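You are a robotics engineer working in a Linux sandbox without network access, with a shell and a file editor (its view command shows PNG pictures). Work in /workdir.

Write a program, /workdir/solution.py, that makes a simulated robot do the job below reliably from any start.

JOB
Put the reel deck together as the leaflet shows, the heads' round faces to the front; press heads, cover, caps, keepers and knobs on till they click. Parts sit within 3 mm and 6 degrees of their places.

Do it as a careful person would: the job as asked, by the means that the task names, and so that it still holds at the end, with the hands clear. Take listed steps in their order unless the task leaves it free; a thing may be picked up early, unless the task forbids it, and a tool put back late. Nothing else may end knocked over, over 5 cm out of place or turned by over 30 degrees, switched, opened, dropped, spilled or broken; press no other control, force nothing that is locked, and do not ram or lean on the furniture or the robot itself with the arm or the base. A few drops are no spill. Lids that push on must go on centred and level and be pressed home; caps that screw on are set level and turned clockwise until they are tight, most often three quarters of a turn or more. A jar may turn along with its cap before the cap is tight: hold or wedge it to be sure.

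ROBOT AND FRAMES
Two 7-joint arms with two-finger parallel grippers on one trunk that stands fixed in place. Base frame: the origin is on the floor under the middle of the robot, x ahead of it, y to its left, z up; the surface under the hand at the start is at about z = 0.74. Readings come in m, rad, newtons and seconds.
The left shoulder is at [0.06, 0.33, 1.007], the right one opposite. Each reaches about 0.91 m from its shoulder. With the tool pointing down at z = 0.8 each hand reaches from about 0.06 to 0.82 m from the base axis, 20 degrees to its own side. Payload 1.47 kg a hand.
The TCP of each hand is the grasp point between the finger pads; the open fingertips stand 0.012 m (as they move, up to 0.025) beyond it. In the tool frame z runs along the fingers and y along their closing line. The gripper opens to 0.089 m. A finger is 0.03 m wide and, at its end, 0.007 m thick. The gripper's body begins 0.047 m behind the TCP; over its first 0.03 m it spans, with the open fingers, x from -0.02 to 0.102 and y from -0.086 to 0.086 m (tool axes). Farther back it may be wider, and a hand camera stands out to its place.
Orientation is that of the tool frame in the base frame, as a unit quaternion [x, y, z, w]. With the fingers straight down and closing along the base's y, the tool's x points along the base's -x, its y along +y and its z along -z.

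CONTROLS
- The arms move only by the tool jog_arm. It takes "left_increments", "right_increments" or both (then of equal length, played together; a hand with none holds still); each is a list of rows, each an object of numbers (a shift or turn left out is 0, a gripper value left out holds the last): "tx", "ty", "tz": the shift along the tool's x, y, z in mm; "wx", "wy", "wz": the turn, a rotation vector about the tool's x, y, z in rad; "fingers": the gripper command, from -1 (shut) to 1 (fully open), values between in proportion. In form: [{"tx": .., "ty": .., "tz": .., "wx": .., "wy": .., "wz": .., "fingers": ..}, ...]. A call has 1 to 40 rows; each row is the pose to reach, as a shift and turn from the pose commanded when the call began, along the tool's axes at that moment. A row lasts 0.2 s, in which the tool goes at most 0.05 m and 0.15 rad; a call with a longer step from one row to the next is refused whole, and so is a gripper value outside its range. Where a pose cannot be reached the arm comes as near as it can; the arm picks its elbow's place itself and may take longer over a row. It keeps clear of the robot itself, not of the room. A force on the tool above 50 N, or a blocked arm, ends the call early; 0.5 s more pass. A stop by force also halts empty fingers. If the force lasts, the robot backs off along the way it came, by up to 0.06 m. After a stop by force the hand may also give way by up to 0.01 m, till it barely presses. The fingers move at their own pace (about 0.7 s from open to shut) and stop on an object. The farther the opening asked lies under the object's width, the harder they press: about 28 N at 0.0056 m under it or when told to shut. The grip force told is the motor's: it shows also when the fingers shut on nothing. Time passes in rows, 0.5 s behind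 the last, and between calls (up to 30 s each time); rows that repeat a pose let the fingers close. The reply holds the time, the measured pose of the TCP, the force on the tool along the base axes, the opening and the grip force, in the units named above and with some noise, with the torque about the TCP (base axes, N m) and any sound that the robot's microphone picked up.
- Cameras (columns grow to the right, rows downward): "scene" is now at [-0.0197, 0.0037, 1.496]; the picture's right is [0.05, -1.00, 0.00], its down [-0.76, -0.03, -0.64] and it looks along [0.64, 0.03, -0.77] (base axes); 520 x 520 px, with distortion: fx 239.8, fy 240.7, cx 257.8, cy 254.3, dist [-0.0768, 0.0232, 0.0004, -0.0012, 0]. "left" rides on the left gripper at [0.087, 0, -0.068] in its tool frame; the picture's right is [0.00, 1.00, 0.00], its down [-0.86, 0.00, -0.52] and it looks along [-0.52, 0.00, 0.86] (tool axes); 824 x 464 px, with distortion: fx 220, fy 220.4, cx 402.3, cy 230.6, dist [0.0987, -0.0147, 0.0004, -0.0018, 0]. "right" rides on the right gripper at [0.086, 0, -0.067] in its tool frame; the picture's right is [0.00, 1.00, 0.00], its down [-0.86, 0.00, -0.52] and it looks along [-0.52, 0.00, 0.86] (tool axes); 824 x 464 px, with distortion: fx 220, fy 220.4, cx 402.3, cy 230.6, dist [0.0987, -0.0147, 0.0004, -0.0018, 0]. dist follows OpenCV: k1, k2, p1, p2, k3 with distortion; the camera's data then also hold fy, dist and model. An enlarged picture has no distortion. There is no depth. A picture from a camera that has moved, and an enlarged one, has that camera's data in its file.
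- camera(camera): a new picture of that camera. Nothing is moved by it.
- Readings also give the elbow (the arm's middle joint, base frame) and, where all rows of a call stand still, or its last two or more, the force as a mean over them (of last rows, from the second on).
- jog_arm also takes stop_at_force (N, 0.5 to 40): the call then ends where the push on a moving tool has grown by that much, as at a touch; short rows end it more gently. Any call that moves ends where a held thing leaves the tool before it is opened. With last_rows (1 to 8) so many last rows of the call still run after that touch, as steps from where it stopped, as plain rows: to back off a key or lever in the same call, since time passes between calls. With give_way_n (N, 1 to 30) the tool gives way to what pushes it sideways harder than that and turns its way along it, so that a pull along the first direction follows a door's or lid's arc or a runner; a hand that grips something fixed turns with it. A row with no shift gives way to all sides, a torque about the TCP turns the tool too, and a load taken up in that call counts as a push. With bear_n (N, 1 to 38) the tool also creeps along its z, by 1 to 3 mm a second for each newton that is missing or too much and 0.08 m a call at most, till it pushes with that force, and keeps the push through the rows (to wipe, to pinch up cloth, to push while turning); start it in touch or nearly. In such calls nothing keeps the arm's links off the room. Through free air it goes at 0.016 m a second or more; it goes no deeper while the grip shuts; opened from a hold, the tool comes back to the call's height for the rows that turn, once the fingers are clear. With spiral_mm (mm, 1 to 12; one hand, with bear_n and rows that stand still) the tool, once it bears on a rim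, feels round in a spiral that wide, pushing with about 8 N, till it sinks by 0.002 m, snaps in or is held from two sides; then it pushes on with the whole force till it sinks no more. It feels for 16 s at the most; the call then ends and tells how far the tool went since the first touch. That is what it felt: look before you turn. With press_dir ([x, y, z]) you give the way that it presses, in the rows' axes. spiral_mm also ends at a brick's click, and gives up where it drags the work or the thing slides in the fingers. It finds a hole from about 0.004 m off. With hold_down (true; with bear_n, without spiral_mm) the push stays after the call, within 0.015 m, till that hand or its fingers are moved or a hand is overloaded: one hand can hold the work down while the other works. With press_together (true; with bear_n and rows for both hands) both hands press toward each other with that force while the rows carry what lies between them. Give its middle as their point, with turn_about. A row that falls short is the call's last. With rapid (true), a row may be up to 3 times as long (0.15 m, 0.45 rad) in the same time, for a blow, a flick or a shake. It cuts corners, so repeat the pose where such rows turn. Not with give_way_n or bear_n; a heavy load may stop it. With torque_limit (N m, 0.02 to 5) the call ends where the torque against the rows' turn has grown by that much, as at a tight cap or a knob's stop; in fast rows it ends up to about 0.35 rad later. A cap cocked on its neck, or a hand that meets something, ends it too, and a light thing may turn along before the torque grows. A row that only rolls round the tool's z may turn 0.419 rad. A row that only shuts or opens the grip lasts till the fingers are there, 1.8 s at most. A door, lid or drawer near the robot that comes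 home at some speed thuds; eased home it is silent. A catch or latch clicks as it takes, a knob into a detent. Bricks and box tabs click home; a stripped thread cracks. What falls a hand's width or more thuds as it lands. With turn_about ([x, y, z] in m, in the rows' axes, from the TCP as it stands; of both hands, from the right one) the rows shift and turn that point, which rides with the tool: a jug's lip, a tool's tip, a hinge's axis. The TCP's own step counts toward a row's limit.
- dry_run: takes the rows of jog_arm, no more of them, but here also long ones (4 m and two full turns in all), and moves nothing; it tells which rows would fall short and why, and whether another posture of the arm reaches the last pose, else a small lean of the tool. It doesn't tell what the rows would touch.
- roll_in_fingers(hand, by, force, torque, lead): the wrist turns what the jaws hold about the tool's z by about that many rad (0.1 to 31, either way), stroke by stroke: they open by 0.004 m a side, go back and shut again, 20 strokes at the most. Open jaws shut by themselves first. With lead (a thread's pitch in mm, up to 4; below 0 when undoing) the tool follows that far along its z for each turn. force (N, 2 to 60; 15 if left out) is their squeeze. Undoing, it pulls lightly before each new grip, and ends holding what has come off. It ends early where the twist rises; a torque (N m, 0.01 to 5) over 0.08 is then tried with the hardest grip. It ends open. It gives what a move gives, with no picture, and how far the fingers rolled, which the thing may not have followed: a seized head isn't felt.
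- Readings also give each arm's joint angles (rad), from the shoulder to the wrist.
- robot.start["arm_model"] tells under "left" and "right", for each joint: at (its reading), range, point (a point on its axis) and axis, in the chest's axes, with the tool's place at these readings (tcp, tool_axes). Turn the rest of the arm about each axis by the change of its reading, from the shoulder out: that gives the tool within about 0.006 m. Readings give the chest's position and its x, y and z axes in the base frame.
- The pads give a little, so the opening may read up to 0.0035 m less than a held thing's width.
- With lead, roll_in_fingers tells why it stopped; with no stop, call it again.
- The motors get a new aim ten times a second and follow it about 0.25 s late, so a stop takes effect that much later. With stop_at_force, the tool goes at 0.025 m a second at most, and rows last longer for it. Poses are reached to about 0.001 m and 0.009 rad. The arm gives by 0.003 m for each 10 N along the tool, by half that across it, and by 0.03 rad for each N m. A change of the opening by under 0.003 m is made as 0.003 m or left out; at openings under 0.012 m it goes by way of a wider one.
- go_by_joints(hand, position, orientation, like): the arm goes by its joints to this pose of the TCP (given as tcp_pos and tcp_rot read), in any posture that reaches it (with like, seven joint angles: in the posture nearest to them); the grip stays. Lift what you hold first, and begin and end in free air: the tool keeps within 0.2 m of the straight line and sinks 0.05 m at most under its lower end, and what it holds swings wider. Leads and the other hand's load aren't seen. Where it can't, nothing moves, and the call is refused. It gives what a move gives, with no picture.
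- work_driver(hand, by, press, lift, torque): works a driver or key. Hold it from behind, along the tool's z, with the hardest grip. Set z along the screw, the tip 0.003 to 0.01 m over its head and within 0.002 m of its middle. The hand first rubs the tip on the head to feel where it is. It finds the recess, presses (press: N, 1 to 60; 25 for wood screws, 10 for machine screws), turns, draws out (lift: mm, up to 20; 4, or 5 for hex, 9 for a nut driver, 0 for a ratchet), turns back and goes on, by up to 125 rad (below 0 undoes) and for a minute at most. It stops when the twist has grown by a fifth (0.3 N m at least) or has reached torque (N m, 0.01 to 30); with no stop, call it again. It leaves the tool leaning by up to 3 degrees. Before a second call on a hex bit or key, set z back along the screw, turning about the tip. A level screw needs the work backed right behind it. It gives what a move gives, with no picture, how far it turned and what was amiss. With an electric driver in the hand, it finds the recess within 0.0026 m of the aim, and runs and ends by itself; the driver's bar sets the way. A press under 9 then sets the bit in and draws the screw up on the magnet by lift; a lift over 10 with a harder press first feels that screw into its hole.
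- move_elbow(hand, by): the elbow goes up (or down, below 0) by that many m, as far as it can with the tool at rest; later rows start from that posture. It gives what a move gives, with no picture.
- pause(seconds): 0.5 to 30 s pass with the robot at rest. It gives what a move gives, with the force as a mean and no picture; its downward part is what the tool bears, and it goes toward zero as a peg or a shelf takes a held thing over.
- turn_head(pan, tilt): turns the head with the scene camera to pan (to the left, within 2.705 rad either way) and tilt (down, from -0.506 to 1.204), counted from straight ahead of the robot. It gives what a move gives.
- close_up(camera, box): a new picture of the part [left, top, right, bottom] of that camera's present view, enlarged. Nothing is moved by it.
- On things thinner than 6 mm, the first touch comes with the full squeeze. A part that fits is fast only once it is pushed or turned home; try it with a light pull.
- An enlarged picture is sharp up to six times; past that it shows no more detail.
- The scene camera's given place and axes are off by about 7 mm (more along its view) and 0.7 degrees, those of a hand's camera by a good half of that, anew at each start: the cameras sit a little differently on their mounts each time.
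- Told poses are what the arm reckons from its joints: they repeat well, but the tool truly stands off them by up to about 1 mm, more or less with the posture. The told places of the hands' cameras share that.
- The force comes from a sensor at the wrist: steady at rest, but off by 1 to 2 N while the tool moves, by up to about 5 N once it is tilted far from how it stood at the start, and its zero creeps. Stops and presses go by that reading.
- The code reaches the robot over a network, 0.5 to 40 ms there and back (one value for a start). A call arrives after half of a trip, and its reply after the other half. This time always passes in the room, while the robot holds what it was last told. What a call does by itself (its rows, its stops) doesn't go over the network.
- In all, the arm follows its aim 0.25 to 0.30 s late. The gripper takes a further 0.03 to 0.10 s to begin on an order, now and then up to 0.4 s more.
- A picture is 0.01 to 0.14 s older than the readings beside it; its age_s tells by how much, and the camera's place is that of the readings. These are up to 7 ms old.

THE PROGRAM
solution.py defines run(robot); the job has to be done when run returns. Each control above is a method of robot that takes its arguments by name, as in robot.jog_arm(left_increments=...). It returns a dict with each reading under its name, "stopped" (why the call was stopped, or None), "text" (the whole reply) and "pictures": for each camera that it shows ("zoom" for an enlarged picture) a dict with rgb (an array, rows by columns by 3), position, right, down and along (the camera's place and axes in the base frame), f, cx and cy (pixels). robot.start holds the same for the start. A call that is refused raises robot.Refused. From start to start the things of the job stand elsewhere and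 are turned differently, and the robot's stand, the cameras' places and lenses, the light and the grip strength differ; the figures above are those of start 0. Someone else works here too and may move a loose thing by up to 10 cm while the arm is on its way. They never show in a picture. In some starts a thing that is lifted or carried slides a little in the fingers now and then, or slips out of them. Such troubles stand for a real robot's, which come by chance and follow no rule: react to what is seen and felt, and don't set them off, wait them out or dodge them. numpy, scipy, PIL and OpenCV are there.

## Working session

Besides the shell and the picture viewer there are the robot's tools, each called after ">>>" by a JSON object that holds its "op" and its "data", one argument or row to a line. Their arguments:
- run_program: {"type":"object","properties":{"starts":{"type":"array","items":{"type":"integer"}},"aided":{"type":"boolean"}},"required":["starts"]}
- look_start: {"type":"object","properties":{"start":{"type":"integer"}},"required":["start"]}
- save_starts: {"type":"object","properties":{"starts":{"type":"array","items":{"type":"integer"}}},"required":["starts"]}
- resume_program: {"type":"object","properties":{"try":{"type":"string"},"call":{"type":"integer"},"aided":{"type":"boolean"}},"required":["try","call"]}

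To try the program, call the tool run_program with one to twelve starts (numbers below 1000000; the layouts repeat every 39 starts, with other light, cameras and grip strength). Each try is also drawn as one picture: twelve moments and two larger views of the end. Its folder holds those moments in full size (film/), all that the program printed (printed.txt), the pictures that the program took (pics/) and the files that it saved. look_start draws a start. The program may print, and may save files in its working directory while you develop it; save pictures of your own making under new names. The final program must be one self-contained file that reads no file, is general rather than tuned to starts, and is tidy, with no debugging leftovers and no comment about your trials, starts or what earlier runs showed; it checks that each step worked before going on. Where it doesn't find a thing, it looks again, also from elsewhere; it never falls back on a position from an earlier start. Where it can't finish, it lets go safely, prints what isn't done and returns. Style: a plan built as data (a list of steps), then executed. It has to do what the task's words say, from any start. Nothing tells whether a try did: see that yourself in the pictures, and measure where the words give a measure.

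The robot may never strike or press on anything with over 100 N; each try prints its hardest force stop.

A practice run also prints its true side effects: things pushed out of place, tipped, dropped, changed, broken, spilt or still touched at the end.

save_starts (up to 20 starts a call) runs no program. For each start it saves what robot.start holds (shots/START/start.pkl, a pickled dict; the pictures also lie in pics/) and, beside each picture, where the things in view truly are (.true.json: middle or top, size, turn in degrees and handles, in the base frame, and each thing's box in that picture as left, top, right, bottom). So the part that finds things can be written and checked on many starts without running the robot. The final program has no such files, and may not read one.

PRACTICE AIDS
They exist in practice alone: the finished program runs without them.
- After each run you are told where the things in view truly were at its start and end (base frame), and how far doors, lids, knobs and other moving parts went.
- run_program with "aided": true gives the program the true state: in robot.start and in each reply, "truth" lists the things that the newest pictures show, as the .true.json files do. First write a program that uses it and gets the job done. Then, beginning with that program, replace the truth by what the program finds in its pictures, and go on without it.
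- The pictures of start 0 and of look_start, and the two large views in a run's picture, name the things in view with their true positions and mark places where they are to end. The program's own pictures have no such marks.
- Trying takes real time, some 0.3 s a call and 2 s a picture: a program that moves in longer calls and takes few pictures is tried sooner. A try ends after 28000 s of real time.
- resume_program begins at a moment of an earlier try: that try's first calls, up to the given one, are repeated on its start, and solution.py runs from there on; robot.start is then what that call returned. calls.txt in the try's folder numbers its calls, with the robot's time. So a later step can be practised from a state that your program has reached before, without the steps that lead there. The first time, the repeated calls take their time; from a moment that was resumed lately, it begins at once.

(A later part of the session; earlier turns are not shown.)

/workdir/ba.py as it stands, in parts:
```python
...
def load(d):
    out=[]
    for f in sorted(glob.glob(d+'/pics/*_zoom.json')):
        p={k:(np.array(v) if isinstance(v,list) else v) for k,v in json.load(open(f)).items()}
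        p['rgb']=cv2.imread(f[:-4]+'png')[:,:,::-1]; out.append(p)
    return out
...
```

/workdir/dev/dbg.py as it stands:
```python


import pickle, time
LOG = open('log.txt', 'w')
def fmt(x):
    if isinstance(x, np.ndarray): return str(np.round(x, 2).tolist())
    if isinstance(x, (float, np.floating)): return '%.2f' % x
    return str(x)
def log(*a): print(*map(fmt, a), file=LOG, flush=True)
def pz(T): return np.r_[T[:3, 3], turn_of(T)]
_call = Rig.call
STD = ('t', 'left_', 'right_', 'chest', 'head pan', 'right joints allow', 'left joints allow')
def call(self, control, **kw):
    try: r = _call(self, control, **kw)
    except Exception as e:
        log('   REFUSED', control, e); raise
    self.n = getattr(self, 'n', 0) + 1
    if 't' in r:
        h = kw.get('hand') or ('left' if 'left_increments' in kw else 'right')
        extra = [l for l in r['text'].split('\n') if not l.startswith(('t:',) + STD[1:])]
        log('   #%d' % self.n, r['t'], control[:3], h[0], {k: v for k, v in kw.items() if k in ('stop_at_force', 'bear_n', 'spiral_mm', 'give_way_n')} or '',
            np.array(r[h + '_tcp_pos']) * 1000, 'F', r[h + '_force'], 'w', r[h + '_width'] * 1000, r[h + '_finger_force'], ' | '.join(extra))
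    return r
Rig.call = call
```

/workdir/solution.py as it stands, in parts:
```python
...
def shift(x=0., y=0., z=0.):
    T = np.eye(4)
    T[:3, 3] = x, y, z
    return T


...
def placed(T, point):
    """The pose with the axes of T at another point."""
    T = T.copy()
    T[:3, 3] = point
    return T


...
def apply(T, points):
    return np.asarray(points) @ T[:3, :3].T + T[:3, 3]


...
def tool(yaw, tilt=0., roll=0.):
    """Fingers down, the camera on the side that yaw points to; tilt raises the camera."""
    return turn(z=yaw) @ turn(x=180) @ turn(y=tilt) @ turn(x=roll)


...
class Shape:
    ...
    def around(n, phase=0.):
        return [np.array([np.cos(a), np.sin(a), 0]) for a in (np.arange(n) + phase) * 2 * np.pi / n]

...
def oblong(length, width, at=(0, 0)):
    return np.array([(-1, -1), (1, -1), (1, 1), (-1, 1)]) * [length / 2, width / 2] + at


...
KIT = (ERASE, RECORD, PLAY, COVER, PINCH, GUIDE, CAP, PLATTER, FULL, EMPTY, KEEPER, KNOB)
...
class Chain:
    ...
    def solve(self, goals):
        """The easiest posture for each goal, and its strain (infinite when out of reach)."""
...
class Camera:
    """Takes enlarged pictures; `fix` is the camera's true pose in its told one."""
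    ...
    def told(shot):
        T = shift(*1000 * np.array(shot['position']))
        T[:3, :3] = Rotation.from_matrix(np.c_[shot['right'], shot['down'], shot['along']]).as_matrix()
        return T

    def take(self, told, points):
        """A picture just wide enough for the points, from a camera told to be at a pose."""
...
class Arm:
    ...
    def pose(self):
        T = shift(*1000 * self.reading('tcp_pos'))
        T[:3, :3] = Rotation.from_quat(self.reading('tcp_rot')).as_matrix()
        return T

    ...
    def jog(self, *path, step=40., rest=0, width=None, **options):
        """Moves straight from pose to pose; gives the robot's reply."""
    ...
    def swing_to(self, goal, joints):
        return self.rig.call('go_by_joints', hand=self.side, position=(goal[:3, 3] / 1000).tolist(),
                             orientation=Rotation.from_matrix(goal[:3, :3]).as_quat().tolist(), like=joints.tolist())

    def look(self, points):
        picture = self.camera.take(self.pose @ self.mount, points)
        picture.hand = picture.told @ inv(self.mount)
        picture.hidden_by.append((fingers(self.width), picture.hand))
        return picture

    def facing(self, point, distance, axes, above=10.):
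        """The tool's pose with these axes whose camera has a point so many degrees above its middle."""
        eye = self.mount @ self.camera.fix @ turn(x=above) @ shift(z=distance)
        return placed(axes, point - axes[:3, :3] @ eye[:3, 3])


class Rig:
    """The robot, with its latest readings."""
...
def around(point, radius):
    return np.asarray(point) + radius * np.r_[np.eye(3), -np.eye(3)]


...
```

View /workdir/v/a.png

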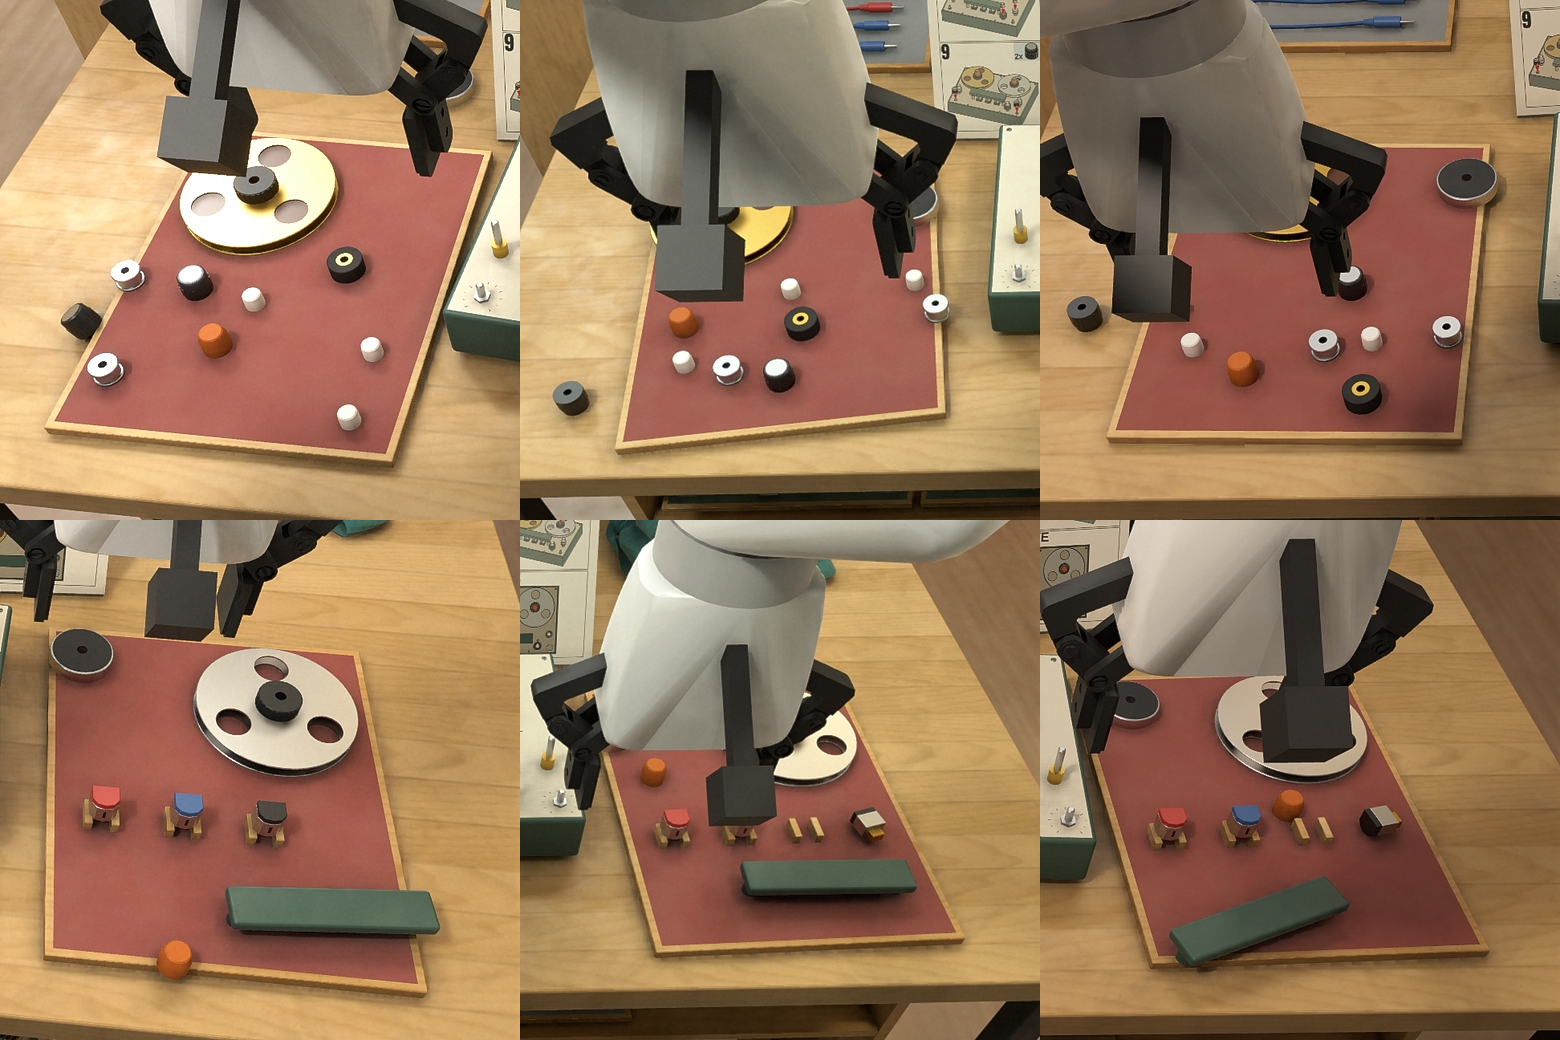

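```bash
cd /workdir; python - <<'E'
import json
d=json.load(open('shots/2/pics/000_scene.true.json'))
for t in d['things']: print({k:v for k,v in t.items() if k!='box'})
E
cat > dev/e5.py <<'E'

def fly(arm, T):
    q, c = arm.chain.solve(T); assert np.isfinite(c[0]), pz(T)
    arm.swing_to(T, q[0])

def best_view(arm, point, dist, options):
    Ts = np.array([arm.facing(point, dist, tool(y, t)) for y, t, c in options])
    q, c = arm.chain.solve(Ts); c = c + [o[2] for o in options]; k = c.argmin()
    if not np.isfinite(c[k]): return False
    arm.swing_to(Ts[k], q[k]); arm.jog(arm.pose, rest=1); return True

def run(robot):
    rig = Rig(robot); L, R = rig.arms; out = []
    def keep(tag, p, arm=None):
        out.append(dict(tag=tag, f=p.f, centre=p.centre, told=p.told, png=cv2.imencode('.png', p.rgb)[1], truth=rig.state.get('truth'),
                        hand=getattr(p, 'hand', None), width=arm and arm.width, side=arm and arm.side))
    park = lambda a: fly(a, placed(tool(0), [300, 550 * a.sign, 1050]))
    th = robot.start['truth']; th = th['things'] if isinstance(th, dict) else th
    d = [t for t in th if t['name'] == 'reel deck'][0]
    deck = shift(d['middle'][0] * 1000, d['middle'][1] * 1000, 795)
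    park(L); park(R)
    eye = Camera.told(rig.scene.lens)
    keep('wide', rig.scene.take(eye, np.c_[oblong(520, 760, (650, 0)), [795] * 4]))
    things = {}
    for y in (430, 160, -160, -430):
        for x in (-120, 110):
            keep('tile', rig.scene.take(eye, apply(deck, np.c_[oblong(250, 290, (x, y)), [-45] * 4])))
            th = rig.state['truth']; th = th['things'] if isinstance(th, dict) else th
            for t in th: things[(t['name'], round(t['middle'][0], 2), round(t['middle'][1], 2))] = t
    for arm in rig.arms:
        pts = apply(deck, np.c_[oblong(200, 290), np.zeros(4)])
        for yaw, tilt in [(100, 10), (50, 40), (-20, 25), (-90, 10), (-160, 5)]:
            if best_view(arm, apply(deck, [-15, 0, 0]), 250, [(arm.sign * yaw + a, tilt + b, abs(a) / 30 + abs(b) / 20) for a in (-30, -15, 0, 15, 30) for b in range(-30, 31, 10)]):
                keep('cal', arm.look(pts), arm)
        mine = [t for t in things.values() if (t['middle'][1] * 1000 - deck[1, 3]) * arm.sign > 150 and t['middle'][2] < .78 and any(t['name'] == k.name for k in KIT)]
        mine.sort(key=lambda t: -abs(t.get('tilt', t.get('tilt_deg', 0)) or 0) - np.random.rand())
        arm.jog(placed(arm.pose, [*arm.pose[:2, 3], 980]), width=40)
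        for t in mine[:3]:
            c = np.array(t['middle']) * 1000
            for want in (0, 25):
                if best_view(arm, c, 200, [(y, b, abs(b - want) / 20 + abs((y + arm.sign * (90 + 2 * want) + 180) % 360 - 180) / 90) for y in range(0, 360, 20) for b in (-20, -10, 0, 10, 25)]):
                    keep('near ' + t['name'], arm.look(around(c, 75)), arm); out[-1]['at'] = c
        arm.jog(placed(arm.pose, [*arm.pose[:2, 3], 980])); park(arm)
    pickle.dump(dict(views=out, things=list(things.values()), mounts=[a.mount for a in rig.arms]), open('data.pkl', 'wb'))
E
cat src/[0-9]*.py dev/dbg.py dev/e5.py > solution.py
```

```text
{'name': 'reel deck', 'centre': [0.71, -0.05, 0.792], 'size': [0.3, 0.22, 0.105], 'yaw': -90.0, 'tilt': 0, 'foot_top_z': [0.74, 0.845]}
{'name': 'reel platter', 'centre': [0.753, 0.183, 0.755], 'size': [0.052, 0.052, 0.012], 'yaw': -126.0, 'tilt': 0, 'foot_top_z': [0.749, 0.761]}
{'name': 'full reel', 'centre': [0.738, 0.356, 0.76], 'size': [0.127, 0.127, 0.023], 'yaw': 85.0, 'tilt': 0, 'foot_top_z': [0.749, 0.772]}
{'name': 'guide roller', 'centre': [0.557, 0.314, 0.756], 'size': [0.022, 0.022, 0.014], 'yaw': 8.0, 'tilt': 0, 'foot_top_z': [0.749, 0.763]}
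{'name': 'reel platter', 'centre': [0.752, -0.251, 0.755], 'size': [0.052, 0.052, 0.012], 'yaw': 20.0, 'tilt': 0, 'foot_top_z': [0.749, 0.761]}
{'name': 'empty reel', 'centre': [0.741, -0.42, 0.76], 'size': [0.127, 0.127, 0.023], 'yaw': -88.0, 'tilt': 0, 'foot_top_z': [0.749, 0.772]}
{'name': 'guide roller', 'centre': [0.621, 0.148, 0.756], 'size': [0.022, 0.022, 0.014], 'yaw': -105.0, 'tilt': 0, 'foot_top_z': [0.749, 0.763]}
{'name': 'pinch roller', 'centre': [0.606, 0.261, 0.756], 'size': [0.028, 0.028, 0.014], 'yaw': -93.0, 'tilt': 0, 'foot_top_z': [0.749, 0.763]}
{'name': 'reel keeper', 'centre': [0.608, 0.362, 0.758], 'size': [0.022, 0.022, 0.019], 'yaw': -87.0, 'tilt': 0, 'foot_top_z': [0.749, 0.768]}
{'name': 'black knob', 'centre': [0.549, 0.271, 0.758], 'size': [0.023, 0.023, 0.019], 'yaw': -58.0, 'tilt': 0, 'foot_top_z': [0.749, 0.768]}
{'name': 'reel keeper', 'centre': [0.691, -0.282, 0.758], 'size': [0.022, 0.022, 0.019], 'yaw': -88.0, 'tilt': 0, 'foot_top_z': [0.749, 0.768]}
{'name': 'black knob', 'centre': [0.535, 0.438, 0.749], 'size': [0.023, 0.023, 0.019], 'yaw': -147.0, 'tilt': 180, 'foot_top_z': [0.74, 0.759]}
{'name': 'roller cap', 'centre': [0.567, 0.353, 0.755], 'size': [0.015, 0.015, 0.013], 'yaw': -91.0, 'tilt': 0, 'foot_top_z': [0.749, 0.762]}
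{'name': 'roller cap', 'centre': [0.647, 0.278, 0.755], 'size': [0.015, 0.015, 0.013], 'yaw': 89.0, 'tilt': 0, 'foot_top_z': [0.749, 0.762]}
{'name': 'roller cap', 'centre': [0.656, 0.17, 0.755], 'size': [0.015, 0.015, 0.013], 'yaw': -16.0, 'tilt': 0, 'foot_top_z': [0.749, 0.762]}
{'name': 'erase head', 'centre': [0.62, -0.46, 0.758], 'size': [0.02, 0.018, 0.028], 'yaw': 105.0, 'tilt': 90, 'foot_top_z': [0.749, 0.767]}
```

```bash
cd /workdir; sed -i "s/'middle'/'centre'/g" dev/e5.py; cat src/[0-9]*.py dev/dbg.py dev/e5.py > solution.py; python - <<'E'
import json,glob
for s in range(26):
    th={}
    for f in glob.glob(f'shots/{s}/pics/*.true.json'):
        for t in json.load(open(f))['things']: th[(t['name'],tuple(t['centre']))]=t
    d=[t for t in th.values() if t['name']=='reel deck'][0]
    print(s,d['centre'][:2],d['yaw'],[(t['name'].split()[-1],t['tilt'],round(1000*(t['centre'][0]-d['centre'][0])),round(1000*(t['centre'][1]-d['centre'][1]))) for t in th.values() if t.get('tilt',0)>3 or (t['foot_top_z'][0]<.745 and t is not d)])
E
```

```text
0 [0.591, 0.015] -90.0 [('roller', 35, 48, 443), ('head', 90, -57, -399)]
1 [0.609, 0.109] -95.0 [('platter', 0, 204, 239), ('knob', 31, -104, 448)]
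2 [0.71, -0.05] -90.0 [('knob', 180, -175, 488), ('head', 90, -90, -410)]
3 [0.702, -0.114] -92.0 [('knob', 180, -72, 513), ('head', 90, -67, -395)]
4 [0.616, 0.107] -96.0 [('platter', 0, 220, 267), ('cap', 180, -87, 470), ('head', 90, -30, -395)]
5 [0.66, 0.0] -90.0 [('platter', 12, 140, 277)]
6 [0.591, -0.104] -88.0 [('keeper', 0, 26, -452), ('cap', 0, -56, 460)]
7 [0.594, -0.095] -87.0 [('knob', 180, -24, 487), ('head', 90, -47, -382)]
8 [0.646, 0.114] -91.0 [('head', 90, -61, -395)]
9 [0.598, 0.005] -91.0 [('knob', 86, -115, 460), ('cap', 0, -32, 449), ('head', 90, -70, -378)]
10 [0.64, -0.041] -89.0 []
11 [0.597, -0.092] -85.0 [('cap', 180, -153, 462), ('head', 90, -48, -407)]
12 [0.637, -0.012] -91.0 [('platter', 0, 181, 272), ('knob', 86, -101, 480), ('head', 90, -39, -307)]
13 [0.66, -0.101] -90.0 [('platter', 0, 191, 319), ('knob', 27, -20, 458), ('keeper', 180, -232, -284), ('head', 90, -59, -369)]
14 [0.591, 0.049] -88.0 [('cap', 180, -141, 474)]
15 [0.71, -0.047] -93.0 [('roller', 33, -105, 451), ('head', 90, -87, -320)]
16 [0.697, -0.058] -94.0 [('knob', 0, -51, 464)]
17 [0.61, -0.1] -90.0 [('roller', 90, -105, 460), ('head', 90, -106, -344)]
18 [0.577, -0.047] -86.0 []
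19 [0.615, -0.066] -91.0 [('platter', 0, 163, 319), ('knob', 0, 78, 471)]
20 [0.655, -0.004] -87.0 [('keeper', 29, -15, -454), ('cap', 180, 13, 484), ('head', 90, -60, -366)]
21 [0.71, -0.05] -90.0 []
22 [0.61, 0.0] -90.0 [('cap', 180, -121, 469), ('cap', 90, -45, 456), ('head', 90, -79, -400)]
23 [0.652, -0.098] 101.0 [('platter', 0, 166, 308), ('head', 90, -72, -372)]
24 [0.598, -0.041] -89.0 [('cap', 0, 58, 448)]
25 [0.591, 0.093] -86.0 [('cap', 180, -59, 472), ('head', 90, -53, -376)]
```

```bash
cd /workdir; python - <<'E'
import cv2,numpy as np
ims=[cv2.resize(cv2.imread(f'/workdir/shots/{s}/pics/000_scene.png')[130:360,100:420],None,fx=2.4,fy=2.4,interpolation=cv2.INTER_CUBIC) for s in (23,13)]
cv2.imwrite('/workdir/v/a.png',np.hstack(ims))
E
grep -l "reel deck" shots/23/pics/*.json; python -c "
import json,glob
for f in glob.glob('/workdir/shots/23/pics/*.true.json'):
    print(f,[t for t in json.load(open(f))['things'] if t['name']=='reel deck'])"
```

```text
shots/23/pics/000_left.true.json
shots/23/pics/000_right.true.json
shots/23/pics/000_scene.true.json
/workdir/shots/23/pics/000_scene.true.json [{'name': 'reel deck', 'centre': [0.652, -0.098, 0.792], 'size': [0.3, 0.22, 0.105], 'yaw': 101.0, 'tilt': 0, 'foot_top_z': [0.74, 0.845], 'box': [210, 202, 311, 273]}]
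/workdir/shots/23/pics/000_right.true.json [{'name': 'reel deck', 'centre': [0.652, -0.098, 0.792], 'size': [0.3, 0.22, 0.105], 'yaw': 101.0, 'tilt': 0, 'foot_top_z': [0.74, 0.845], 'box': [384, 220, 555, 334]}]
/workdir/shots/23/pics/000_left.true.json [{'name': 'reel deck', 'centre': [0.652, -0.098, 0.792], 'size': [0.3, 0.22, 0.105], 'yaw': 101.0, 'tilt': 0, 'foot_top_z': [0.74, 0.845], 'box': [189, 227, 367, 330]}]
```

View /workdir/v/a.png

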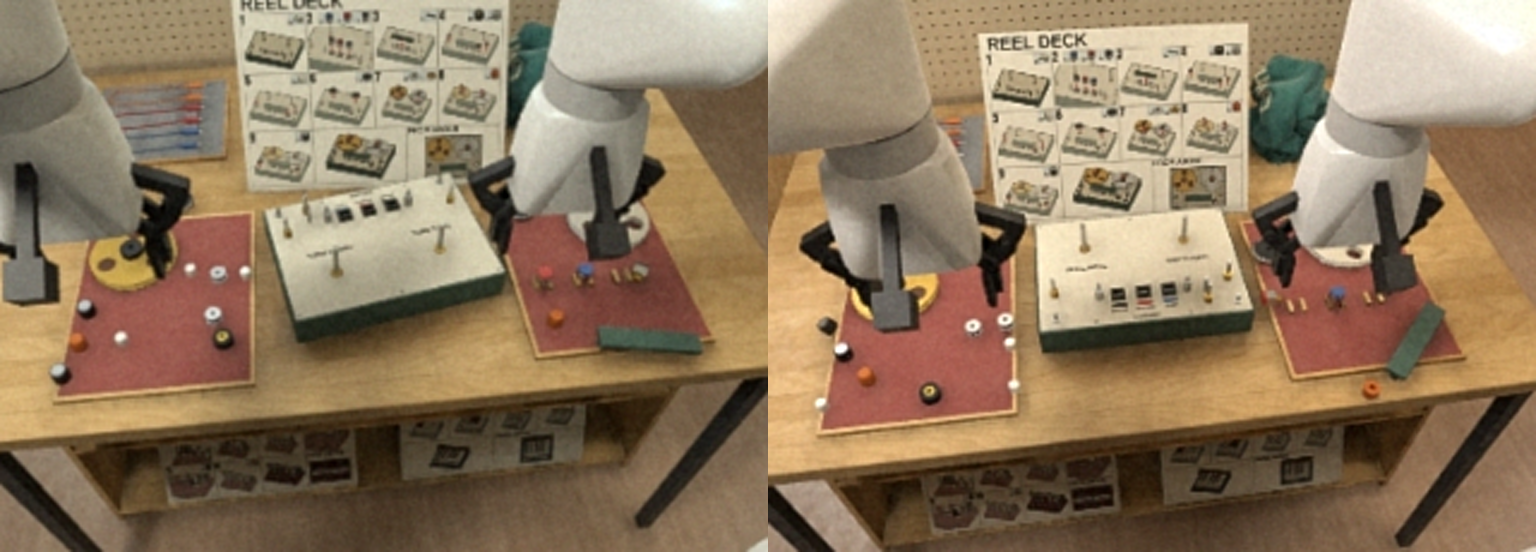

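>>> {"op": "run_program", "data": {
  "starts": [1,2,4,5,9,12,13,15,17,20,22,23],
  "aided": true
}}

```text
start 1: the program ran to its end; ended at 89 s after 83 calls; force stops 0; side effects: none; picture: runs/010_start1/film.png
truly, at the start (base frame, m): reel deck middle [0.609, 0.109, 0.792], turned -95.0 degrees; reel platter middle [0.813, 0.348, 0.746], turned 160.0 degrees; full reel middle [0.65, 0.465, 0.76], turned -90.0 degrees; guide roller middle [0.55, 0.537, 0.756], turned -166.0 degrees; reel platter middle [0.693, -0.111, 0.755], turned -45.0 degrees; empty reel middle [0.65, -0.265, 0.76], turned -90.0 degrees; guide roller middle [0.46, 0.516, 0.756], turned 96.0 degrees; pinch roller middle [0.581, 0.369, 0.756], turned -133.0 degrees; reel keeper middle [0.495, 0.445, 0.758], turned -159.0 degrees; black knob middle [0.505, 0.557, 0.754], turned -27.0 degrees; reel keeper middle [0.412, -0.173, 0.758], turned 28.0 degrees; black knob middle [0.548, 0.481, 0.758], turned -145.0 degrees; roller cap middle [0.502, 0.325, 0.755], turned -145.0 degrees; roller cap middle [0.539, 0.431, 0.755], turned 171.0 degrees; roller cap middle [0.44, 0.324, 0.755], turned 66.0 degrees; erase head middle [0.53, -0.245, 0.765], turned -90.0 degrees
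truly, at the end (base frame, m): reel deck middle [0.609, 0.109, 0.792], turned -95.0 degrees; reel platter middle [0.813, 0.348, 0.746], turned 160.0 degrees; full reel middle [0.65, 0.465, 0.76], turned -90.0 degrees; guide roller middle [0.55, 0.537, 0.756], turned -166.0 degrees; reel platter middle [0.693, -0.111, 0.755], turned -45.0 degrees; empty reel middle [0.65, -0.265, 0.76], turned -90.0 degrees; guide roller middle [0.46, 0.516, 0.756], turned 96.0 degrees; pinch roller middle [0.581, 0.369, 0.756], turned -133.0 degrees; reel keeper middle [0.495, 0.445, 0.758], turned -159.0 degrees; black knob middle [0.505, 0.557, 0.754], turned -27.0 degrees; reel keeper middle [0.412, -0.173, 0.758], turned 28.0 degrees; black knob middle [0.548, 0.481, 0.758], turned -145.0 degrees; roller cap middle [0.502, 0.325, 0.755], turned -145.0 degrees; roller cap middle [0.539, 0.431, 0.755], turned 171.0 degrees; roller cap middle [0.44, 0.324, 0.755], turned 66.0 degrees; erase head middle [0.53, -0.245, 0.765], turned -90.0 degrees

start 2: the program ran to its end; ended at 88 s after 83 calls; force stops 0; side effects: none; picture: runs/010_start2/film.png
truly, at the start (base frame, m): reel deck middle [0.71, -0.05, 0.792], turned -90.0 degrees; reel platter middle [0.753, 0.183, 0.755], turned -126.0 degrees; full reel middle [0.738, 0.356, 0.76], turned 85.0 degrees; guide roller middle [0.557, 0.314, 0.756], turned 8.0 degrees; reel platter middle [0.752, -0.251, 0.755], turned 20.0 degrees; empty reel middle [0.741, -0.42, 0.76], turned -88.0 degrees; guide roller middle [0.621, 0.148, 0.756], turned -105.0 degrees; pinch roller middle [0.606, 0.261, 0.756], turned -93.0 degrees; reel keeper middle [0.608, 0.362, 0.758], turned -87.0 degrees; black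 knob middle [0.549, 0.271, 0.758], turned -58.0 degrees; reel keeper middle [0.691, -0.282, 0.758], turned -88.0 degrees; black knob middle [0.535, 0.438, 0.749], turned -147.0 degrees; roller cap middle [0.567, 0.353, 0.755], turned -91.0 degrees; roller cap middle [0.647, 0.278, 0.755], turned 89.0 degrees; roller cap middle [0.656, 0.17, 0.755], turned -16.0 degrees; erase head middle [0.62, -0.46, 0.758], turned 105.0 degrees
truly, at the end (base frame, m): reel deck middle [0.71, -0.05, 0.792], turned -90.0 degrees; reel platter middle [0.753, 0.183, 0.755], turned -126.0 degrees; full reel middle [0.738, 0.356, 0.76], turned 85.0 degrees; guide roller middle [0.557, 0.314, 0.756], turned 8.0 degrees; reel platter middle [0.752, -0.251, 0.755], turned 20.0 degrees; empty reel middle [0.741, -0.42, 0.76], turned -88.0 degrees; guide roller middle [0.621, 0.148, 0.756], turned -105.0 degrees; pinch roller middle [0.606, 0.261, 0.756], turned -93.0 degrees; reel keeper middle [0.608, 0.362, 0.758], turned -87.0 degrees; black knob middle [0.549, 0.271, 0.758], turned -58.0 degrees; reel keeper middle [0.691, -0.282, 0.758], turned -88.0 degrees; black knob middle [0.535, 0.438, 0.749], turned -147.0 degrees; roller cap middle [0.567, 0.353, 0.755], turned -91.0 degrees; roller cap middle [0.647, 0.278, 0.755], turned 89.0 degrees; roller cap middle [0.656, 0.17, 0.755], turned -16.0 degrees; erase head middle [0.62, -0.46, 0.758], turned 105.0 degrees

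start 4: the program ran to its end; ended at 86 s after 83 calls; force stops 0; side effects: none; picture: runs/010_start4/film.png
truly, at the start (base frame, m): reel deck middle [0.616, 0.107, 0.792], turned -96.0 degrees; reel platter middle [0.836, 0.374, 0.746], turned -145.0 degrees; full reel middle [0.7, 0.465, 0.76], turned -90.0 degrees; guide roller middle [0.571, 0.503, 0.756], turned -64.0 degrees; reel platter middle [0.735, -0.129, 0.755], turned -88.0 degrees; empty reel middle [0.705, -0.265, 0.76], turned -88.0 degrees; guide roller middle [0.541, 0.385, 0.756], turned -34.0 degrees; pinch roller middle [0.487, 0.302, 0.756], turned 166.0 degrees; reel keeper middle [0.618, 0.329, 0.758], turned 57.0 degrees; black knob middle [0.587, 0.381, 0.758], turned 52.0 degrees; reel keeper middle [0.475, -0.135, 0.758], turned -156.0 degrees; black knob middle [0.489, 0.481, 0.758], turned 92.0 degrees; roller cap middle [0.499, 0.436, 0.755], turned -69.0 degrees; roller cap middle [0.598, 0.434, 0.755], turned -2.0 degrees; roller cap middle [0.529, 0.577, 0.746], turned 125.0 degrees; erase head middle [0.586, -0.288, 0.758], turned -79.0 degrees
truly, at the end (base frame, m): reel deck middle [0.616, 0.107, 0.792], turned -96.0 degrees; reel platter middle [0.836, 0.374, 0.746], turned -145.0 degrees; full reel middle [0.7, 0.465, 0.76], turned -90.0 degrees; guide roller middle [0.571, 0.503, 0.756], turned -64.0 degrees; reel platter middle [0.735, -0.129, 0.755], turned -88.0 degrees; empty reel middle [0.705, -0.265, 0.76], turned -88.0 degrees; guide roller middle [0.541, 0.385, 0.756], turned -34.0 degrees; pinch roller middle [0.487, 0.302, 0.756], turned 166.0 degrees; reel keeper middle [0.618, 0.329, 0.758], turned 57.0 degrees; black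 knob middle [0.587, 0.381, 0.758], turned 52.0 degrees; reel keeper middle [0.475, -0.135, 0.758], turned -156.0 degrees; black knob middle [0.489, 0.481, 0.758], turned 92.0 degrees; roller cap middle [0.499, 0.436, 0.755], turned -69.0 degrees; roller cap middle [0.598, 0.434, 0.755], turned -2.0 degrees; roller cap middle [0.529, 0.577, 0.746], turned 125.0 degrees; erase head middle [0.586, -0.288, 0.758], turned -79.0 degrees

start 5: the program ran to its end; ended at 81 s after 83 calls; force stops 0; side effects: none; picture: runs/010_start5/film.png
truly, at the start (base frame, m): reel deck middle [0.66, 0.0, 0.792], turned -90.0 degrees; reel platter middle [0.8, 0.277, 0.751], turned -13.0 degrees; full reel middle [0.728, 0.409, 0.76], turned -104.0 degrees; guide roller middle [0.556, 0.412, 0.756], turned -127.0 degrees; reel platter middle [0.707, -0.211, 0.755], turned 33.0 degrees; empty reel middle [0.693, -0.38, 0.76], turned -86.0 degrees; guide roller middle [0.559, 0.265, 0.756], turned -52.0 degrees; pinch roller middle [0.548, 0.207, 0.756], turned -8.0 degrees; reel keeper middle [0.649, 0.253, 0.758], turned 96.0 degrees; black knob middle [0.574, 0.372, 0.758], turned -176.0 degrees; reel keeper middle [0.657, -0.293, 0.758], turned 100.0 degrees; black knob middle [0.497, 0.443, 0.758], turned 60.0 degrees; roller cap middle [0.597, 0.321, 0.755], turned -11.0 degrees; roller cap middle [0.519, 0.32, 0.755], turned 160.0 degrees; roller cap middle [0.609, 0.41, 0.755], turned 36.0 degrees; erase head middle [0.572, -0.368, 0.765], turned -86.0 degrees
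truly, at the end (base frame, m): reel deck middle [0.66, 0.0, 0.792], turned -90.0 degrees; reel platter middle [0.8, 0.277, 0.751], turned -13.0 degrees; full reel middle [0.728, 0.409, 0.76], turned -104.0 degrees; guide roller middle [0.556, 0.412, 0.756], turned -127.0 degrees; reel platter middle [0.707, -0.211, 0.755], turned 33.0 degrees; empty reel middle [0.693, -0.38, 0.76], turned -86.0 degrees; guide roller middle [0.559, 0.265, 0.756], turned -52.0 degrees; pinch roller middle [0.548, 0.207, 0.756], turned -8.0 degrees; reel keeper middle [0.649, 0.253, 0.758], turned 96.0 degrees; black knob middle [0.574, 0.372, 0.758], turned -176.0 degrees; reel keeper middle [0.657, -0.293, 0.758], turned 100.0 degrees; black knob middle [0.497, 0.443, 0.758], turned 60.0 degrees; roller cap middle [0.597, 0.321, 0.755], turned -11.0 degrees; roller cap middle [0.519, 0.32, 0.755], turned 160.0 degrees; roller cap middle [0.609, 0.41, 0.755], turned 36.0 degrees; erase head middle [0.572, -0.368, 0.765], turned -86.0 degrees

start 9: the program ran to its end; ended at 87 s after 83 calls; force stops 0; side effects: none; picture: runs/010_start9/film.png
truly, at the start (base frame, m): reel deck middle [0.598, 0.005, 0.792], turned -91.0 degrees; reel platter middle [0.672, 0.221, 0.755], turned -93.0 degrees; full reel middle [0.643, 0.357, 0.76], turned -93.0 degrees; guide roller middle [0.493, 0.36, 0.756], turned 45.0 degrees; reel platter middle [0.658, -0.233, 0.755], turned 170.0 degrees; empty reel middle [0.65, -0.365, 0.76], turned -90.0 degrees; guide roller middle [0.598, 0.261, 0.756], turned 118.0 degrees; pinch roller middle [0.446, 0.32, 0.756], turned 99.0 degrees; reel keeper middle [0.592, 0.22, 0.758], turned -93.0 degrees; black knob middle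 [0.55, 0.32, 0.758], turned -100.0 degrees; reel keeper middle [0.46, -0.399, 0.758], turned -174.0 degrees; black knob middle [0.483, 0.465, 0.751], turned 179.0 degrees; roller cap middle [0.533, 0.226, 0.755], turned 113.0 degrees; roller cap middle [0.528, 0.265, 0.755], turned 59.0 degrees; roller cap middle [0.566, 0.454, 0.746], turned 110.0 degrees; erase head middle [0.528, -0.373, 0.758], turned 33.0 degrees
truly, at the end (base frame, m): reel deck middle [0.598, 0.005, 0.792], turned -91.0 degrees; reel platter middle [0.672, 0.221, 0.755], turned -93.0 degrees; full reel middle [0.643, 0.357, 0.76], turned -93.0 degrees; guide roller middle [0.493, 0.36, 0.756], turned 45.0 degrees; reel platter middle [0.658, -0.233, 0.755], turned 170.0 degrees; empty reel middle [0.65, -0.365, 0.76], turned -90.0 degrees; guide roller middle [0.598, 0.261, 0.756], turned 118.0 degrees; pinch roller middle [0.446, 0.32, 0.756], turned 99.0 degrees; reel keeper middle [0.592, 0.22, 0.758], turned -93.0 degrees; black knob middle [0.55, 0.32, 0.758], turned -100.0 degrees; reel keeper middle [0.46, -0.399, 0.758], turned -174.0 degrees; black knob middle [0.483, 0.465, 0.751], turned 179.0 degrees; roller cap middle [0.533, 0.226, 0.755], turned 113.0 degrees; roller cap middle [0.528, 0.265, 0.755], turned 59.0 degrees; roller cap middle [0.566, 0.454, 0.746], turned 110.0 degrees; erase head middle [0.528, -0.373, 0.758], turned 33.0 degrees

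start 12: the program ran to its end; ended at 89 s after 83 calls; force stops 0; side effects: none; picture: runs/010_start12/film.png
truly, at the start (base frame, m): reel deck middle [0.637, -0.012, 0.792], turned -91.0 degrees; reel platter middle [0.818, 0.26, 0.746], turned 87.0 degrees; full reel middle [0.692, 0.361, 0.76], turned -94.0 degrees; guide roller middle [0.55, 0.343, 0.756], turned 108.0 degrees; reel platter middle [0.733, -0.243, 0.755], turned -7.0 degrees; empty reel middle [0.7, -0.365, 0.76], turned -90.0 degrees; guide roller middle [0.592, 0.19, 0.756], turned -170.0 degrees; pinch roller middle [0.513, 0.421, 0.756], turned 150.0 degrees; reel keeper middle [0.594, 0.29, 0.758], turned 0.0 degrees; black knob middle [0.536, 0.468, 0.751], turned 165.0 degrees; reel keeper middle [0.473, -0.385, 0.758], turned -93.0 degrees; black knob middle [0.576, 0.414, 0.758], turned -94.0 degrees; roller cap middle [0.538, 0.211, 0.755], turned -101.0 degrees; roller cap middle [0.545, 0.251, 0.755], turned 175.0 degrees; roller cap middle [0.568, 0.449, 0.755], turned -81.0 degrees; erase head middle [0.598, -0.319, 0.758], turned -105.0 degrees
truly, at the end (base frame, m): reel deck middle [0.637, -0.012, 0.792], turned -91.0 degrees; reel platter middle [0.818, 0.26, 0.746], turned 87.0 degrees; full reel middle [0.692, 0.361, 0.76], turned -94.0 degrees; guide roller middle [0.55, 0.343, 0.756], turned 108.0 degrees; reel platter middle [0.733, -0.243, 0.755], turned -7.0 degrees; empty reel middle [0.7, -0.365, 0.76], turned -90.0 degrees; guide roller middle [0.592, 0.19, 0.756], turned -170.0 degrees; pinch roller middle [0.513, 0.421, 0.756], turned 150.0 degrees; reel keeper middle [0.594, 0.29, 0.758], turned 0.0 degrees; black knob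 middle [0.536, 0.468, 0.751], turned 165.0 degrees; reel keeper middle [0.473, -0.385, 0.758], turned -93.0 degrees; black knob middle [0.576, 0.414, 0.758], turned -94.0 degrees; roller cap middle [0.538, 0.211, 0.755], turned -101.0 degrees; roller cap middle [0.545, 0.251, 0.755], turned 175.0 degrees; roller cap middle [0.568, 0.449, 0.755], turned -81.0 degrees; erase head middle [0.598, -0.319, 0.758], turned -105.0 degrees

start 13: the program ran to its end; ended at 85 s after 83 calls; force stops 0; side effects: none; picture: runs/010_start13/film.png
truly, at the start (base frame, m): reel deck middle [0.66, -0.101, 0.792], turned -90.0 degrees; reel platter middle [0.851, 0.218, 0.746], turned 86.0 degrees; full reel middle [0.7, 0.265, 0.76], turned -90.0 degrees; guide roller middle [0.609, 0.098, 0.756], turned -167.0 degrees; reel platter middle [0.698, -0.313, 0.755], turned -171.0 degrees; empty reel middle [0.715, -0.442, 0.76], turned 97.0 degrees; guide roller middle [0.603, 0.144, 0.756], turned -30.0 degrees; pinch roller middle [0.5, 0.198, 0.756], turned -19.0 degrees; reel keeper middle [0.537, 0.286, 0.758], turned 89.0 degrees; black knob middle [0.64, 0.357, 0.754], turned 105.0 degrees; reel keeper middle [0.428, -0.385, 0.75], turned -31.0 degrees; black knob middle [0.583, 0.324, 0.758], turned 145.0 degrees; roller cap middle [0.569, 0.092, 0.755], turned -104.0 degrees; roller cap middle [0.501, 0.341, 0.755], turned -88.0 degrees; roller cap middle [0.497, 0.087, 0.755], turned -105.0 degrees; erase head middle [0.601, -0.47, 0.758], turned -49.0 degrees
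truly, at the end (base frame, m): reel deck middle [0.66, -0.101, 0.792], turned -90.0 degrees; reel platter middle [0.851, 0.218, 0.746], turned 86.0 degrees; full reel middle [0.7, 0.265, 0.76], turned -90.0 degrees; guide roller middle [0.609, 0.098, 0.756], turned -167.0 degrees; reel platter middle [0.698, -0.313, 0.755], turned -171.0 degrees; empty reel middle [0.715, -0.442, 0.76], turned 97.0 degrees; guide roller middle [0.603, 0.144, 0.756], turned -30.0 degrees; pinch roller middle [0.5, 0.198, 0.756], turned -19.0 degrees; reel keeper middle [0.537, 0.286, 0.758], turned 89.0 degrees; black knob middle [0.64, 0.357, 0.754], turned 105.0 degrees; reel keeper middle [0.428, -0.385, 0.75], turned -31.0 degrees; black knob middle [0.583, 0.324, 0.758], turned 145.0 degrees; roller cap middle [0.569, 0.092, 0.755], turned -104.0 degrees; roller cap middle [0.501, 0.341, 0.755], turned -88.0 degrees; roller cap middle [0.497, 0.087, 0.755], turned -105.0 degrees; erase head middle [0.601, -0.47, 0.758], turned -49.0 degrees

start 15: the program ran to its end; ended at 84 s after 83 calls; force stops 0; side effects: none; picture: runs/010_start15/film.png
truly, at the start (base frame, m): reel deck middle [0.71, -0.047, 0.792], turned -93.0 degrees; reel platter middle [0.79, 0.164, 0.755], turned 47.0 degrees; full reel middle [0.781, 0.339, 0.76], turned 130.0 degrees; guide roller middle [0.66, 0.185, 0.756], turned 124.0 degrees; reel platter middle [0.747, -0.264, 0.755], turned 133.0 degrees; empty reel middle [0.739, -0.417, 0.76], turned -92.0 degrees; guide roller middle [0.605, 0.404, 0.751], turned 61.0 degrees; pinch roller middle [0.563, 0.305, 0.756], turned 6.0 degrees; reel keeper middle [0.6, 0.209, 0.758], turned -125.0 degrees; black knob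 middle [0.601, 0.165, 0.758], turned 112.0 degrees; reel keeper middle [0.6, -0.469, 0.758], turned 103.0 degrees; black knob middle [0.571, 0.355, 0.758], turned 144.0 degrees; roller cap middle [0.711, 0.156, 0.755], turned -80.0 degrees; roller cap middle [0.656, 0.246, 0.755], turned -142.0 degrees; roller cap middle [0.597, 0.254, 0.755], turned -85.0 degrees; erase head middle [0.623, -0.367, 0.758], turned -86.0 degrees
truly, at the end (base frame, m): reel deck middle [0.71, -0.047, 0.792], turned -93.0 degrees; reel platter middle [0.79, 0.164, 0.755], turned 47.0 degrees; full reel middle [0.781, 0.339, 0.76], turned 130.0 degrees; guide roller middle [0.66, 0.185, 0.756], turned 124.0 degrees; reel platter middle [0.747, -0.264, 0.755], turned 133.0 degrees; empty reel middle [0.739, -0.417, 0.76], turned -92.0 degrees; guide roller middle [0.605, 0.404, 0.751], turned 61.0 degrees; pinch roller middle [0.563, 0.305, 0.756], turned 6.0 degrees; reel keeper middle [0.6, 0.209, 0.758], turned -125.0 degrees; black knob middle [0.601, 0.165, 0.758], turned 112.0 degrees; reel keeper middle [0.6, -0.469, 0.758], turned 103.0 degrees; black knob middle [0.571, 0.355, 0.758], turned 144.0 degrees; roller cap middle [0.711, 0.156, 0.755], turned -80.0 degrees; roller cap middle [0.656, 0.246, 0.755], turned -142.0 degrees; roller cap middle [0.597, 0.254, 0.755], turned -85.0 degrees; erase head middle [0.623, -0.367, 0.758], turned -86.0 degrees

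start 17: the program ran to its end; ended at 87 s after 83 calls; force stops 0; side effects: none; picture: runs/010_start17/film.png
truly, at the start (base frame, m): reel deck middle [0.61, -0.1, 0.792], turned -90.0 degrees; reel platter middle [0.675, 0.112, 0.755], turned -40.0 degrees; full reel middle [0.667, 0.301, 0.76], turned 26.0 degrees; guide roller middle [0.502, 0.13, 0.756], turned 86.0 degrees; reel platter middle [0.685, -0.33, 0.755], turned -90.0 degrees; empty reel middle [0.639, -0.476, 0.76], turned 75.0 degrees; guide roller middle [0.505, 0.36, 0.75], turned 178.0 degrees; pinch roller middle [0.53, 0.191, 0.756], turned 178.0 degrees; reel keeper middle [0.451, 0.1, 0.758], turned 86.0 degrees; black knob middle [0.509, 0.247, 0.758], turned -86.0 degrees; reel keeper middle [0.609, -0.359, 0.758], turned -38.0 degrees; black knob middle [0.466, 0.272, 0.758], turned -77.0 degrees; roller cap middle [0.488, 0.167, 0.755], turned -44.0 degrees; roller cap middle [0.518, 0.299, 0.755], turned 34.0 degrees; roller cap middle [0.505, 0.088, 0.755], turned -150.0 degrees; erase head middle [0.504, -0.444, 0.758], turned 106.0 degrees
truly, at the end (base frame, m): reel deck middle [0.61, -0.1, 0.792], turned -90.0 degrees; reel platter middle [0.675, 0.112, 0.755], turned -40.0 degrees; full reel middle [0.667, 0.301, 0.76], turned 26.0 degrees; guide roller middle [0.502, 0.13, 0.756], turned 86.0 degrees; reel platter middle [0.685, -0.33, 0.755], turned -90.0 degrees; empty reel middle [0.639, -0.476, 0.76], turned 75.0 degrees; guide roller middle [0.505, 0.36, 0.75], turned 178.0 degrees; pinch roller middle [0.53, 0.191, 0.756], turned 178.0 degrees; reel keeper middle [0.451, 0.1, 0.758], turned 86.0 degrees; black knob middle [0.509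, 0.247, 0.758], turned -86.0 degrees; reel keeper middle [0.609, -0.359, 0.758], turned -38.0 degrees; black knob middle [0.466, 0.272, 0.758], turned -77.0 degrees; roller cap middle [0.488, 0.167, 0.755], turned -44.0 degrees; roller cap middle [0.518, 0.299, 0.755], turned 34.0 degrees; roller cap middle [0.505, 0.088, 0.755], turned -150.0 degrees; erase head middle [0.504, -0.444, 0.758], turned 106.0 degrees

start 20: the program ran to its end; ended at 89 s after 83 calls; force stops 0; side effects: none; picture: runs/010_start20/film.png
truly, at the start (base frame, m): reel deck middle [0.655, -0.004, 0.792], turned -87.0 degrees; reel platter middle [0.749, 0.224, 0.755], turned 15.0 degrees; full reel middle [0.691, 0.365, 0.76], turned -90.0 degrees; guide roller middle [0.6, 0.376, 0.756], turned 14.0 degrees; reel platter middle [0.735, -0.23, 0.755], turned -90.0 degrees; empty reel middle [0.7, -0.365, 0.76], turned -90.0 degrees; guide roller middle [0.596, 0.311, 0.756], turned -41.0 degrees; pinch roller middle [0.492, 0.197, 0.756], turned -8.0 degrees; reel keeper middle [0.644, 0.261, 0.758], turned 130.0 degrees; black knob middle [0.502, 0.341, 0.758], turned -31.0 degrees; reel keeper middle [0.64, -0.458, 0.753], turned -96.0 degrees; black knob middle [0.557, 0.39, 0.758], turned 73.0 degrees; roller cap middle [0.525, 0.277, 0.755], turned -107.0 degrees; roller cap middle [0.569, 0.445, 0.755], turned -123.0 degrees; roller cap middle [0.668, 0.48, 0.746], turned -100.0 degrees; erase head middle [0.595, -0.37, 0.758], turned 141.0 degrees
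truly, at the end (base frame, m): reel deck middle [0.655, -0.004, 0.792], turned -87.0 degrees; reel platter middle [0.749, 0.224, 0.755], turned 15.0 degrees; full reel middle [0.691, 0.365, 0.76], turned -90.0 degrees; guide roller middle [0.6, 0.376, 0.756], turned 14.0 degrees; reel platter middle [0.735, -0.23, 0.755], turned -90.0 degrees; empty reel middle [0.7, -0.365, 0.76], turned -90.0 degrees; guide roller middle [0.596, 0.311, 0.756], turned -41.0 degrees; pinch roller middle [0.492, 0.197, 0.756], turned -8.0 degrees; reel keeper middle [0.644, 0.261, 0.758], turned 130.0 degrees; black knob middle [0.502, 0.341, 0.758], turned -31.0 degrees; reel keeper middle [0.64, -0.458, 0.753], turned -96.0 degrees; black knob middle [0.557, 0.39, 0.758], turned 73.0 degrees; roller cap middle [0.525, 0.277, 0.755], turned -107.0 degrees; roller cap middle [0.569, 0.445, 0.755], turned -123.0 degrees; roller cap middle [0.668, 0.48, 0.746], turned -100.0 degrees; erase head middle [0.595, -0.37, 0.758], turned 141.0 degrees

start 22: the program ran to its end; ended at 86 s after 83 calls; force stops 0; side effects: none; picture: runs/010_start22/film.png
truly, at the start (base frame, m): reel deck middle [0.61, 0.0, 0.792], turned -90.0 degrees; reel platter middle [0.661, 0.218, 0.755], turned -9.0 degrees; full reel middle [0.673, 0.364, 0.76], turned 110.0 degrees; guide roller middle [0.449, 0.373, 0.756], turned -68.0 degrees; reel platter middle [0.681, -0.233, 0.755], turned -90.0 degrees; empty reel middle [0.645, -0.368, 0.76], turned -90.0 degrees; guide roller middle [0.559, 0.26, 0.756], turned -71.0 degrees; pinch roller middle [0.517, 0.206, 0.756], turned 0.0 degrees; reel keeper middle [0.603, 0.222, 0.758], turned -91.0 degrees; black knob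 middle [0.447, 0.432, 0.758], turned -132.0 degrees; reel keeper middle [0.459, -0.352, 0.758], turned -169.0 degrees; black knob middle [0.551, 0.397, 0.758], turned -122.0 degrees; roller cap middle [0.489, 0.469, 0.746], turned 157.0 degrees; roller cap middle [0.464, 0.329, 0.755], turned 178.0 degrees; roller cap middle [0.565, 0.456, 0.747], turned -178.0 degrees; erase head middle [0.531, -0.4, 0.758], turned 44.0 degrees
truly, at the end (base frame, m): reel deck middle [0.61, 0.0, 0.792], turned -90.0 degrees; reel platter middle [0.661, 0.218, 0.755], turned -9.0 degrees; full reel middle [0.673, 0.364, 0.76], turned 110.0 degrees; guide roller middle [0.449, 0.373, 0.756], turned -68.0 degrees; reel platter middle [0.681, -0.233, 0.755], turned -90.0 degrees; empty reel middle [0.645, -0.368, 0.76], turned -90.0 degrees; guide roller middle [0.559, 0.26, 0.756], turned -71.0 degrees; pinch roller middle [0.517, 0.206, 0.756], turned 0.0 degrees; reel keeper middle [0.603, 0.222, 0.758], turned -91.0 degrees; black knob middle [0.447, 0.432, 0.758], turned -132.0 degrees; reel keeper middle [0.459, -0.352, 0.758], turned -169.0 degrees; black knob middle [0.551, 0.397, 0.758], turned -122.0 degrees; roller cap middle [0.489, 0.469, 0.746], turned 157.0 degrees; roller cap middle [0.464, 0.329, 0.755], turned 178.0 degrees; roller cap middle [0.565, 0.456, 0.747], turned -178.0 degrees; erase head middle [0.531, -0.4, 0.758], turned 44.0 degrees

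start 23: the program ran to its end; ended at 84 s after 83 calls; force stops 0; side effects: none; picture: runs/010_start23/film.png
truly, at the start (base frame, m): reel deck middle [0.652, -0.098, 0.792], turned 101.0 degrees; reel platter middle [0.818, 0.21, 0.746], turned -111.0 degrees; full reel middle [0.7, 0.265, 0.76], turned -90.0 degrees; guide roller middle [0.644, 0.137, 0.756], turned -18.0 degrees; reel platter middle [0.735, -0.33, 0.755], turned -90.0 degrees; empty reel middle [0.7, -0.465, 0.76], turned -90.0 degrees; guide roller middle [0.57, 0.141, 0.756], turned 85.0 degrees; pinch roller middle [0.53, 0.127, 0.756], turned -4.0 degrees; reel keeper middle [0.543, 0.321, 0.758], turned -106.0 degrees; black knob middle [0.599, 0.318, 0.758], turned 36.0 degrees; reel keeper middle [0.513, -0.325, 0.758], turned -85.0 degrees; black knob middle [0.495, 0.336, 0.758], turned 31.0 degrees; roller cap middle [0.545, 0.264, 0.755], turned 121.0 degrees; roller cap middle [0.644, 0.098, 0.755], turned -40.0 degrees; roller cap middle [0.659, 0.178, 0.755], turned 176.0 degrees; erase head middle [0.58, -0.47, 0.758], turned 55.0 degrees
truly, at the end (base frame, m): reel deck middle [0.652, -0.098, 0.792], turned 101.0 degrees; reel platter middle [0.818, 0.21, 0.746], turned -111.0 degrees; full reel middle [0.7, 0.265, 0.76], turned -90.0 degrees; guide roller middle [0.644, 0.137, 0.756], turned -18.0 degrees; reel platter middle [0.735, -0.33, 0.755], turned -90.0 degrees; empty reel middle [0.7, -0.465, 0.76], turned -90.0 degrees; guide roller middle [0.57, 0.141, 0.756], turned 85.0 degrees; pinch roller middle [0.53, 0.127, 0.756], turned -4.0 degrees; reel keeper middle [0.543, 0.321, 0.758], turned -106.0 degrees; black knob middle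 [0.599, 0.318, 0.758], turned 36.0 degrees; reel keeper middle [0.513, -0.325, 0.758], turned -85.0 degrees; black knob middle [0.495, 0.336, 0.758], turned 31.0 degrees; roller cap middle [0.545, 0.264, 0.755], turned 121.0 degrees; roller cap middle [0.644, 0.098, 0.755], turned -40.0 degrees; roller cap middle [0.659, 0.178, 0.755], turned 176.0 degrees; erase head middle [0.58, -0.47, 0.758], turned 55.0 degrees
```

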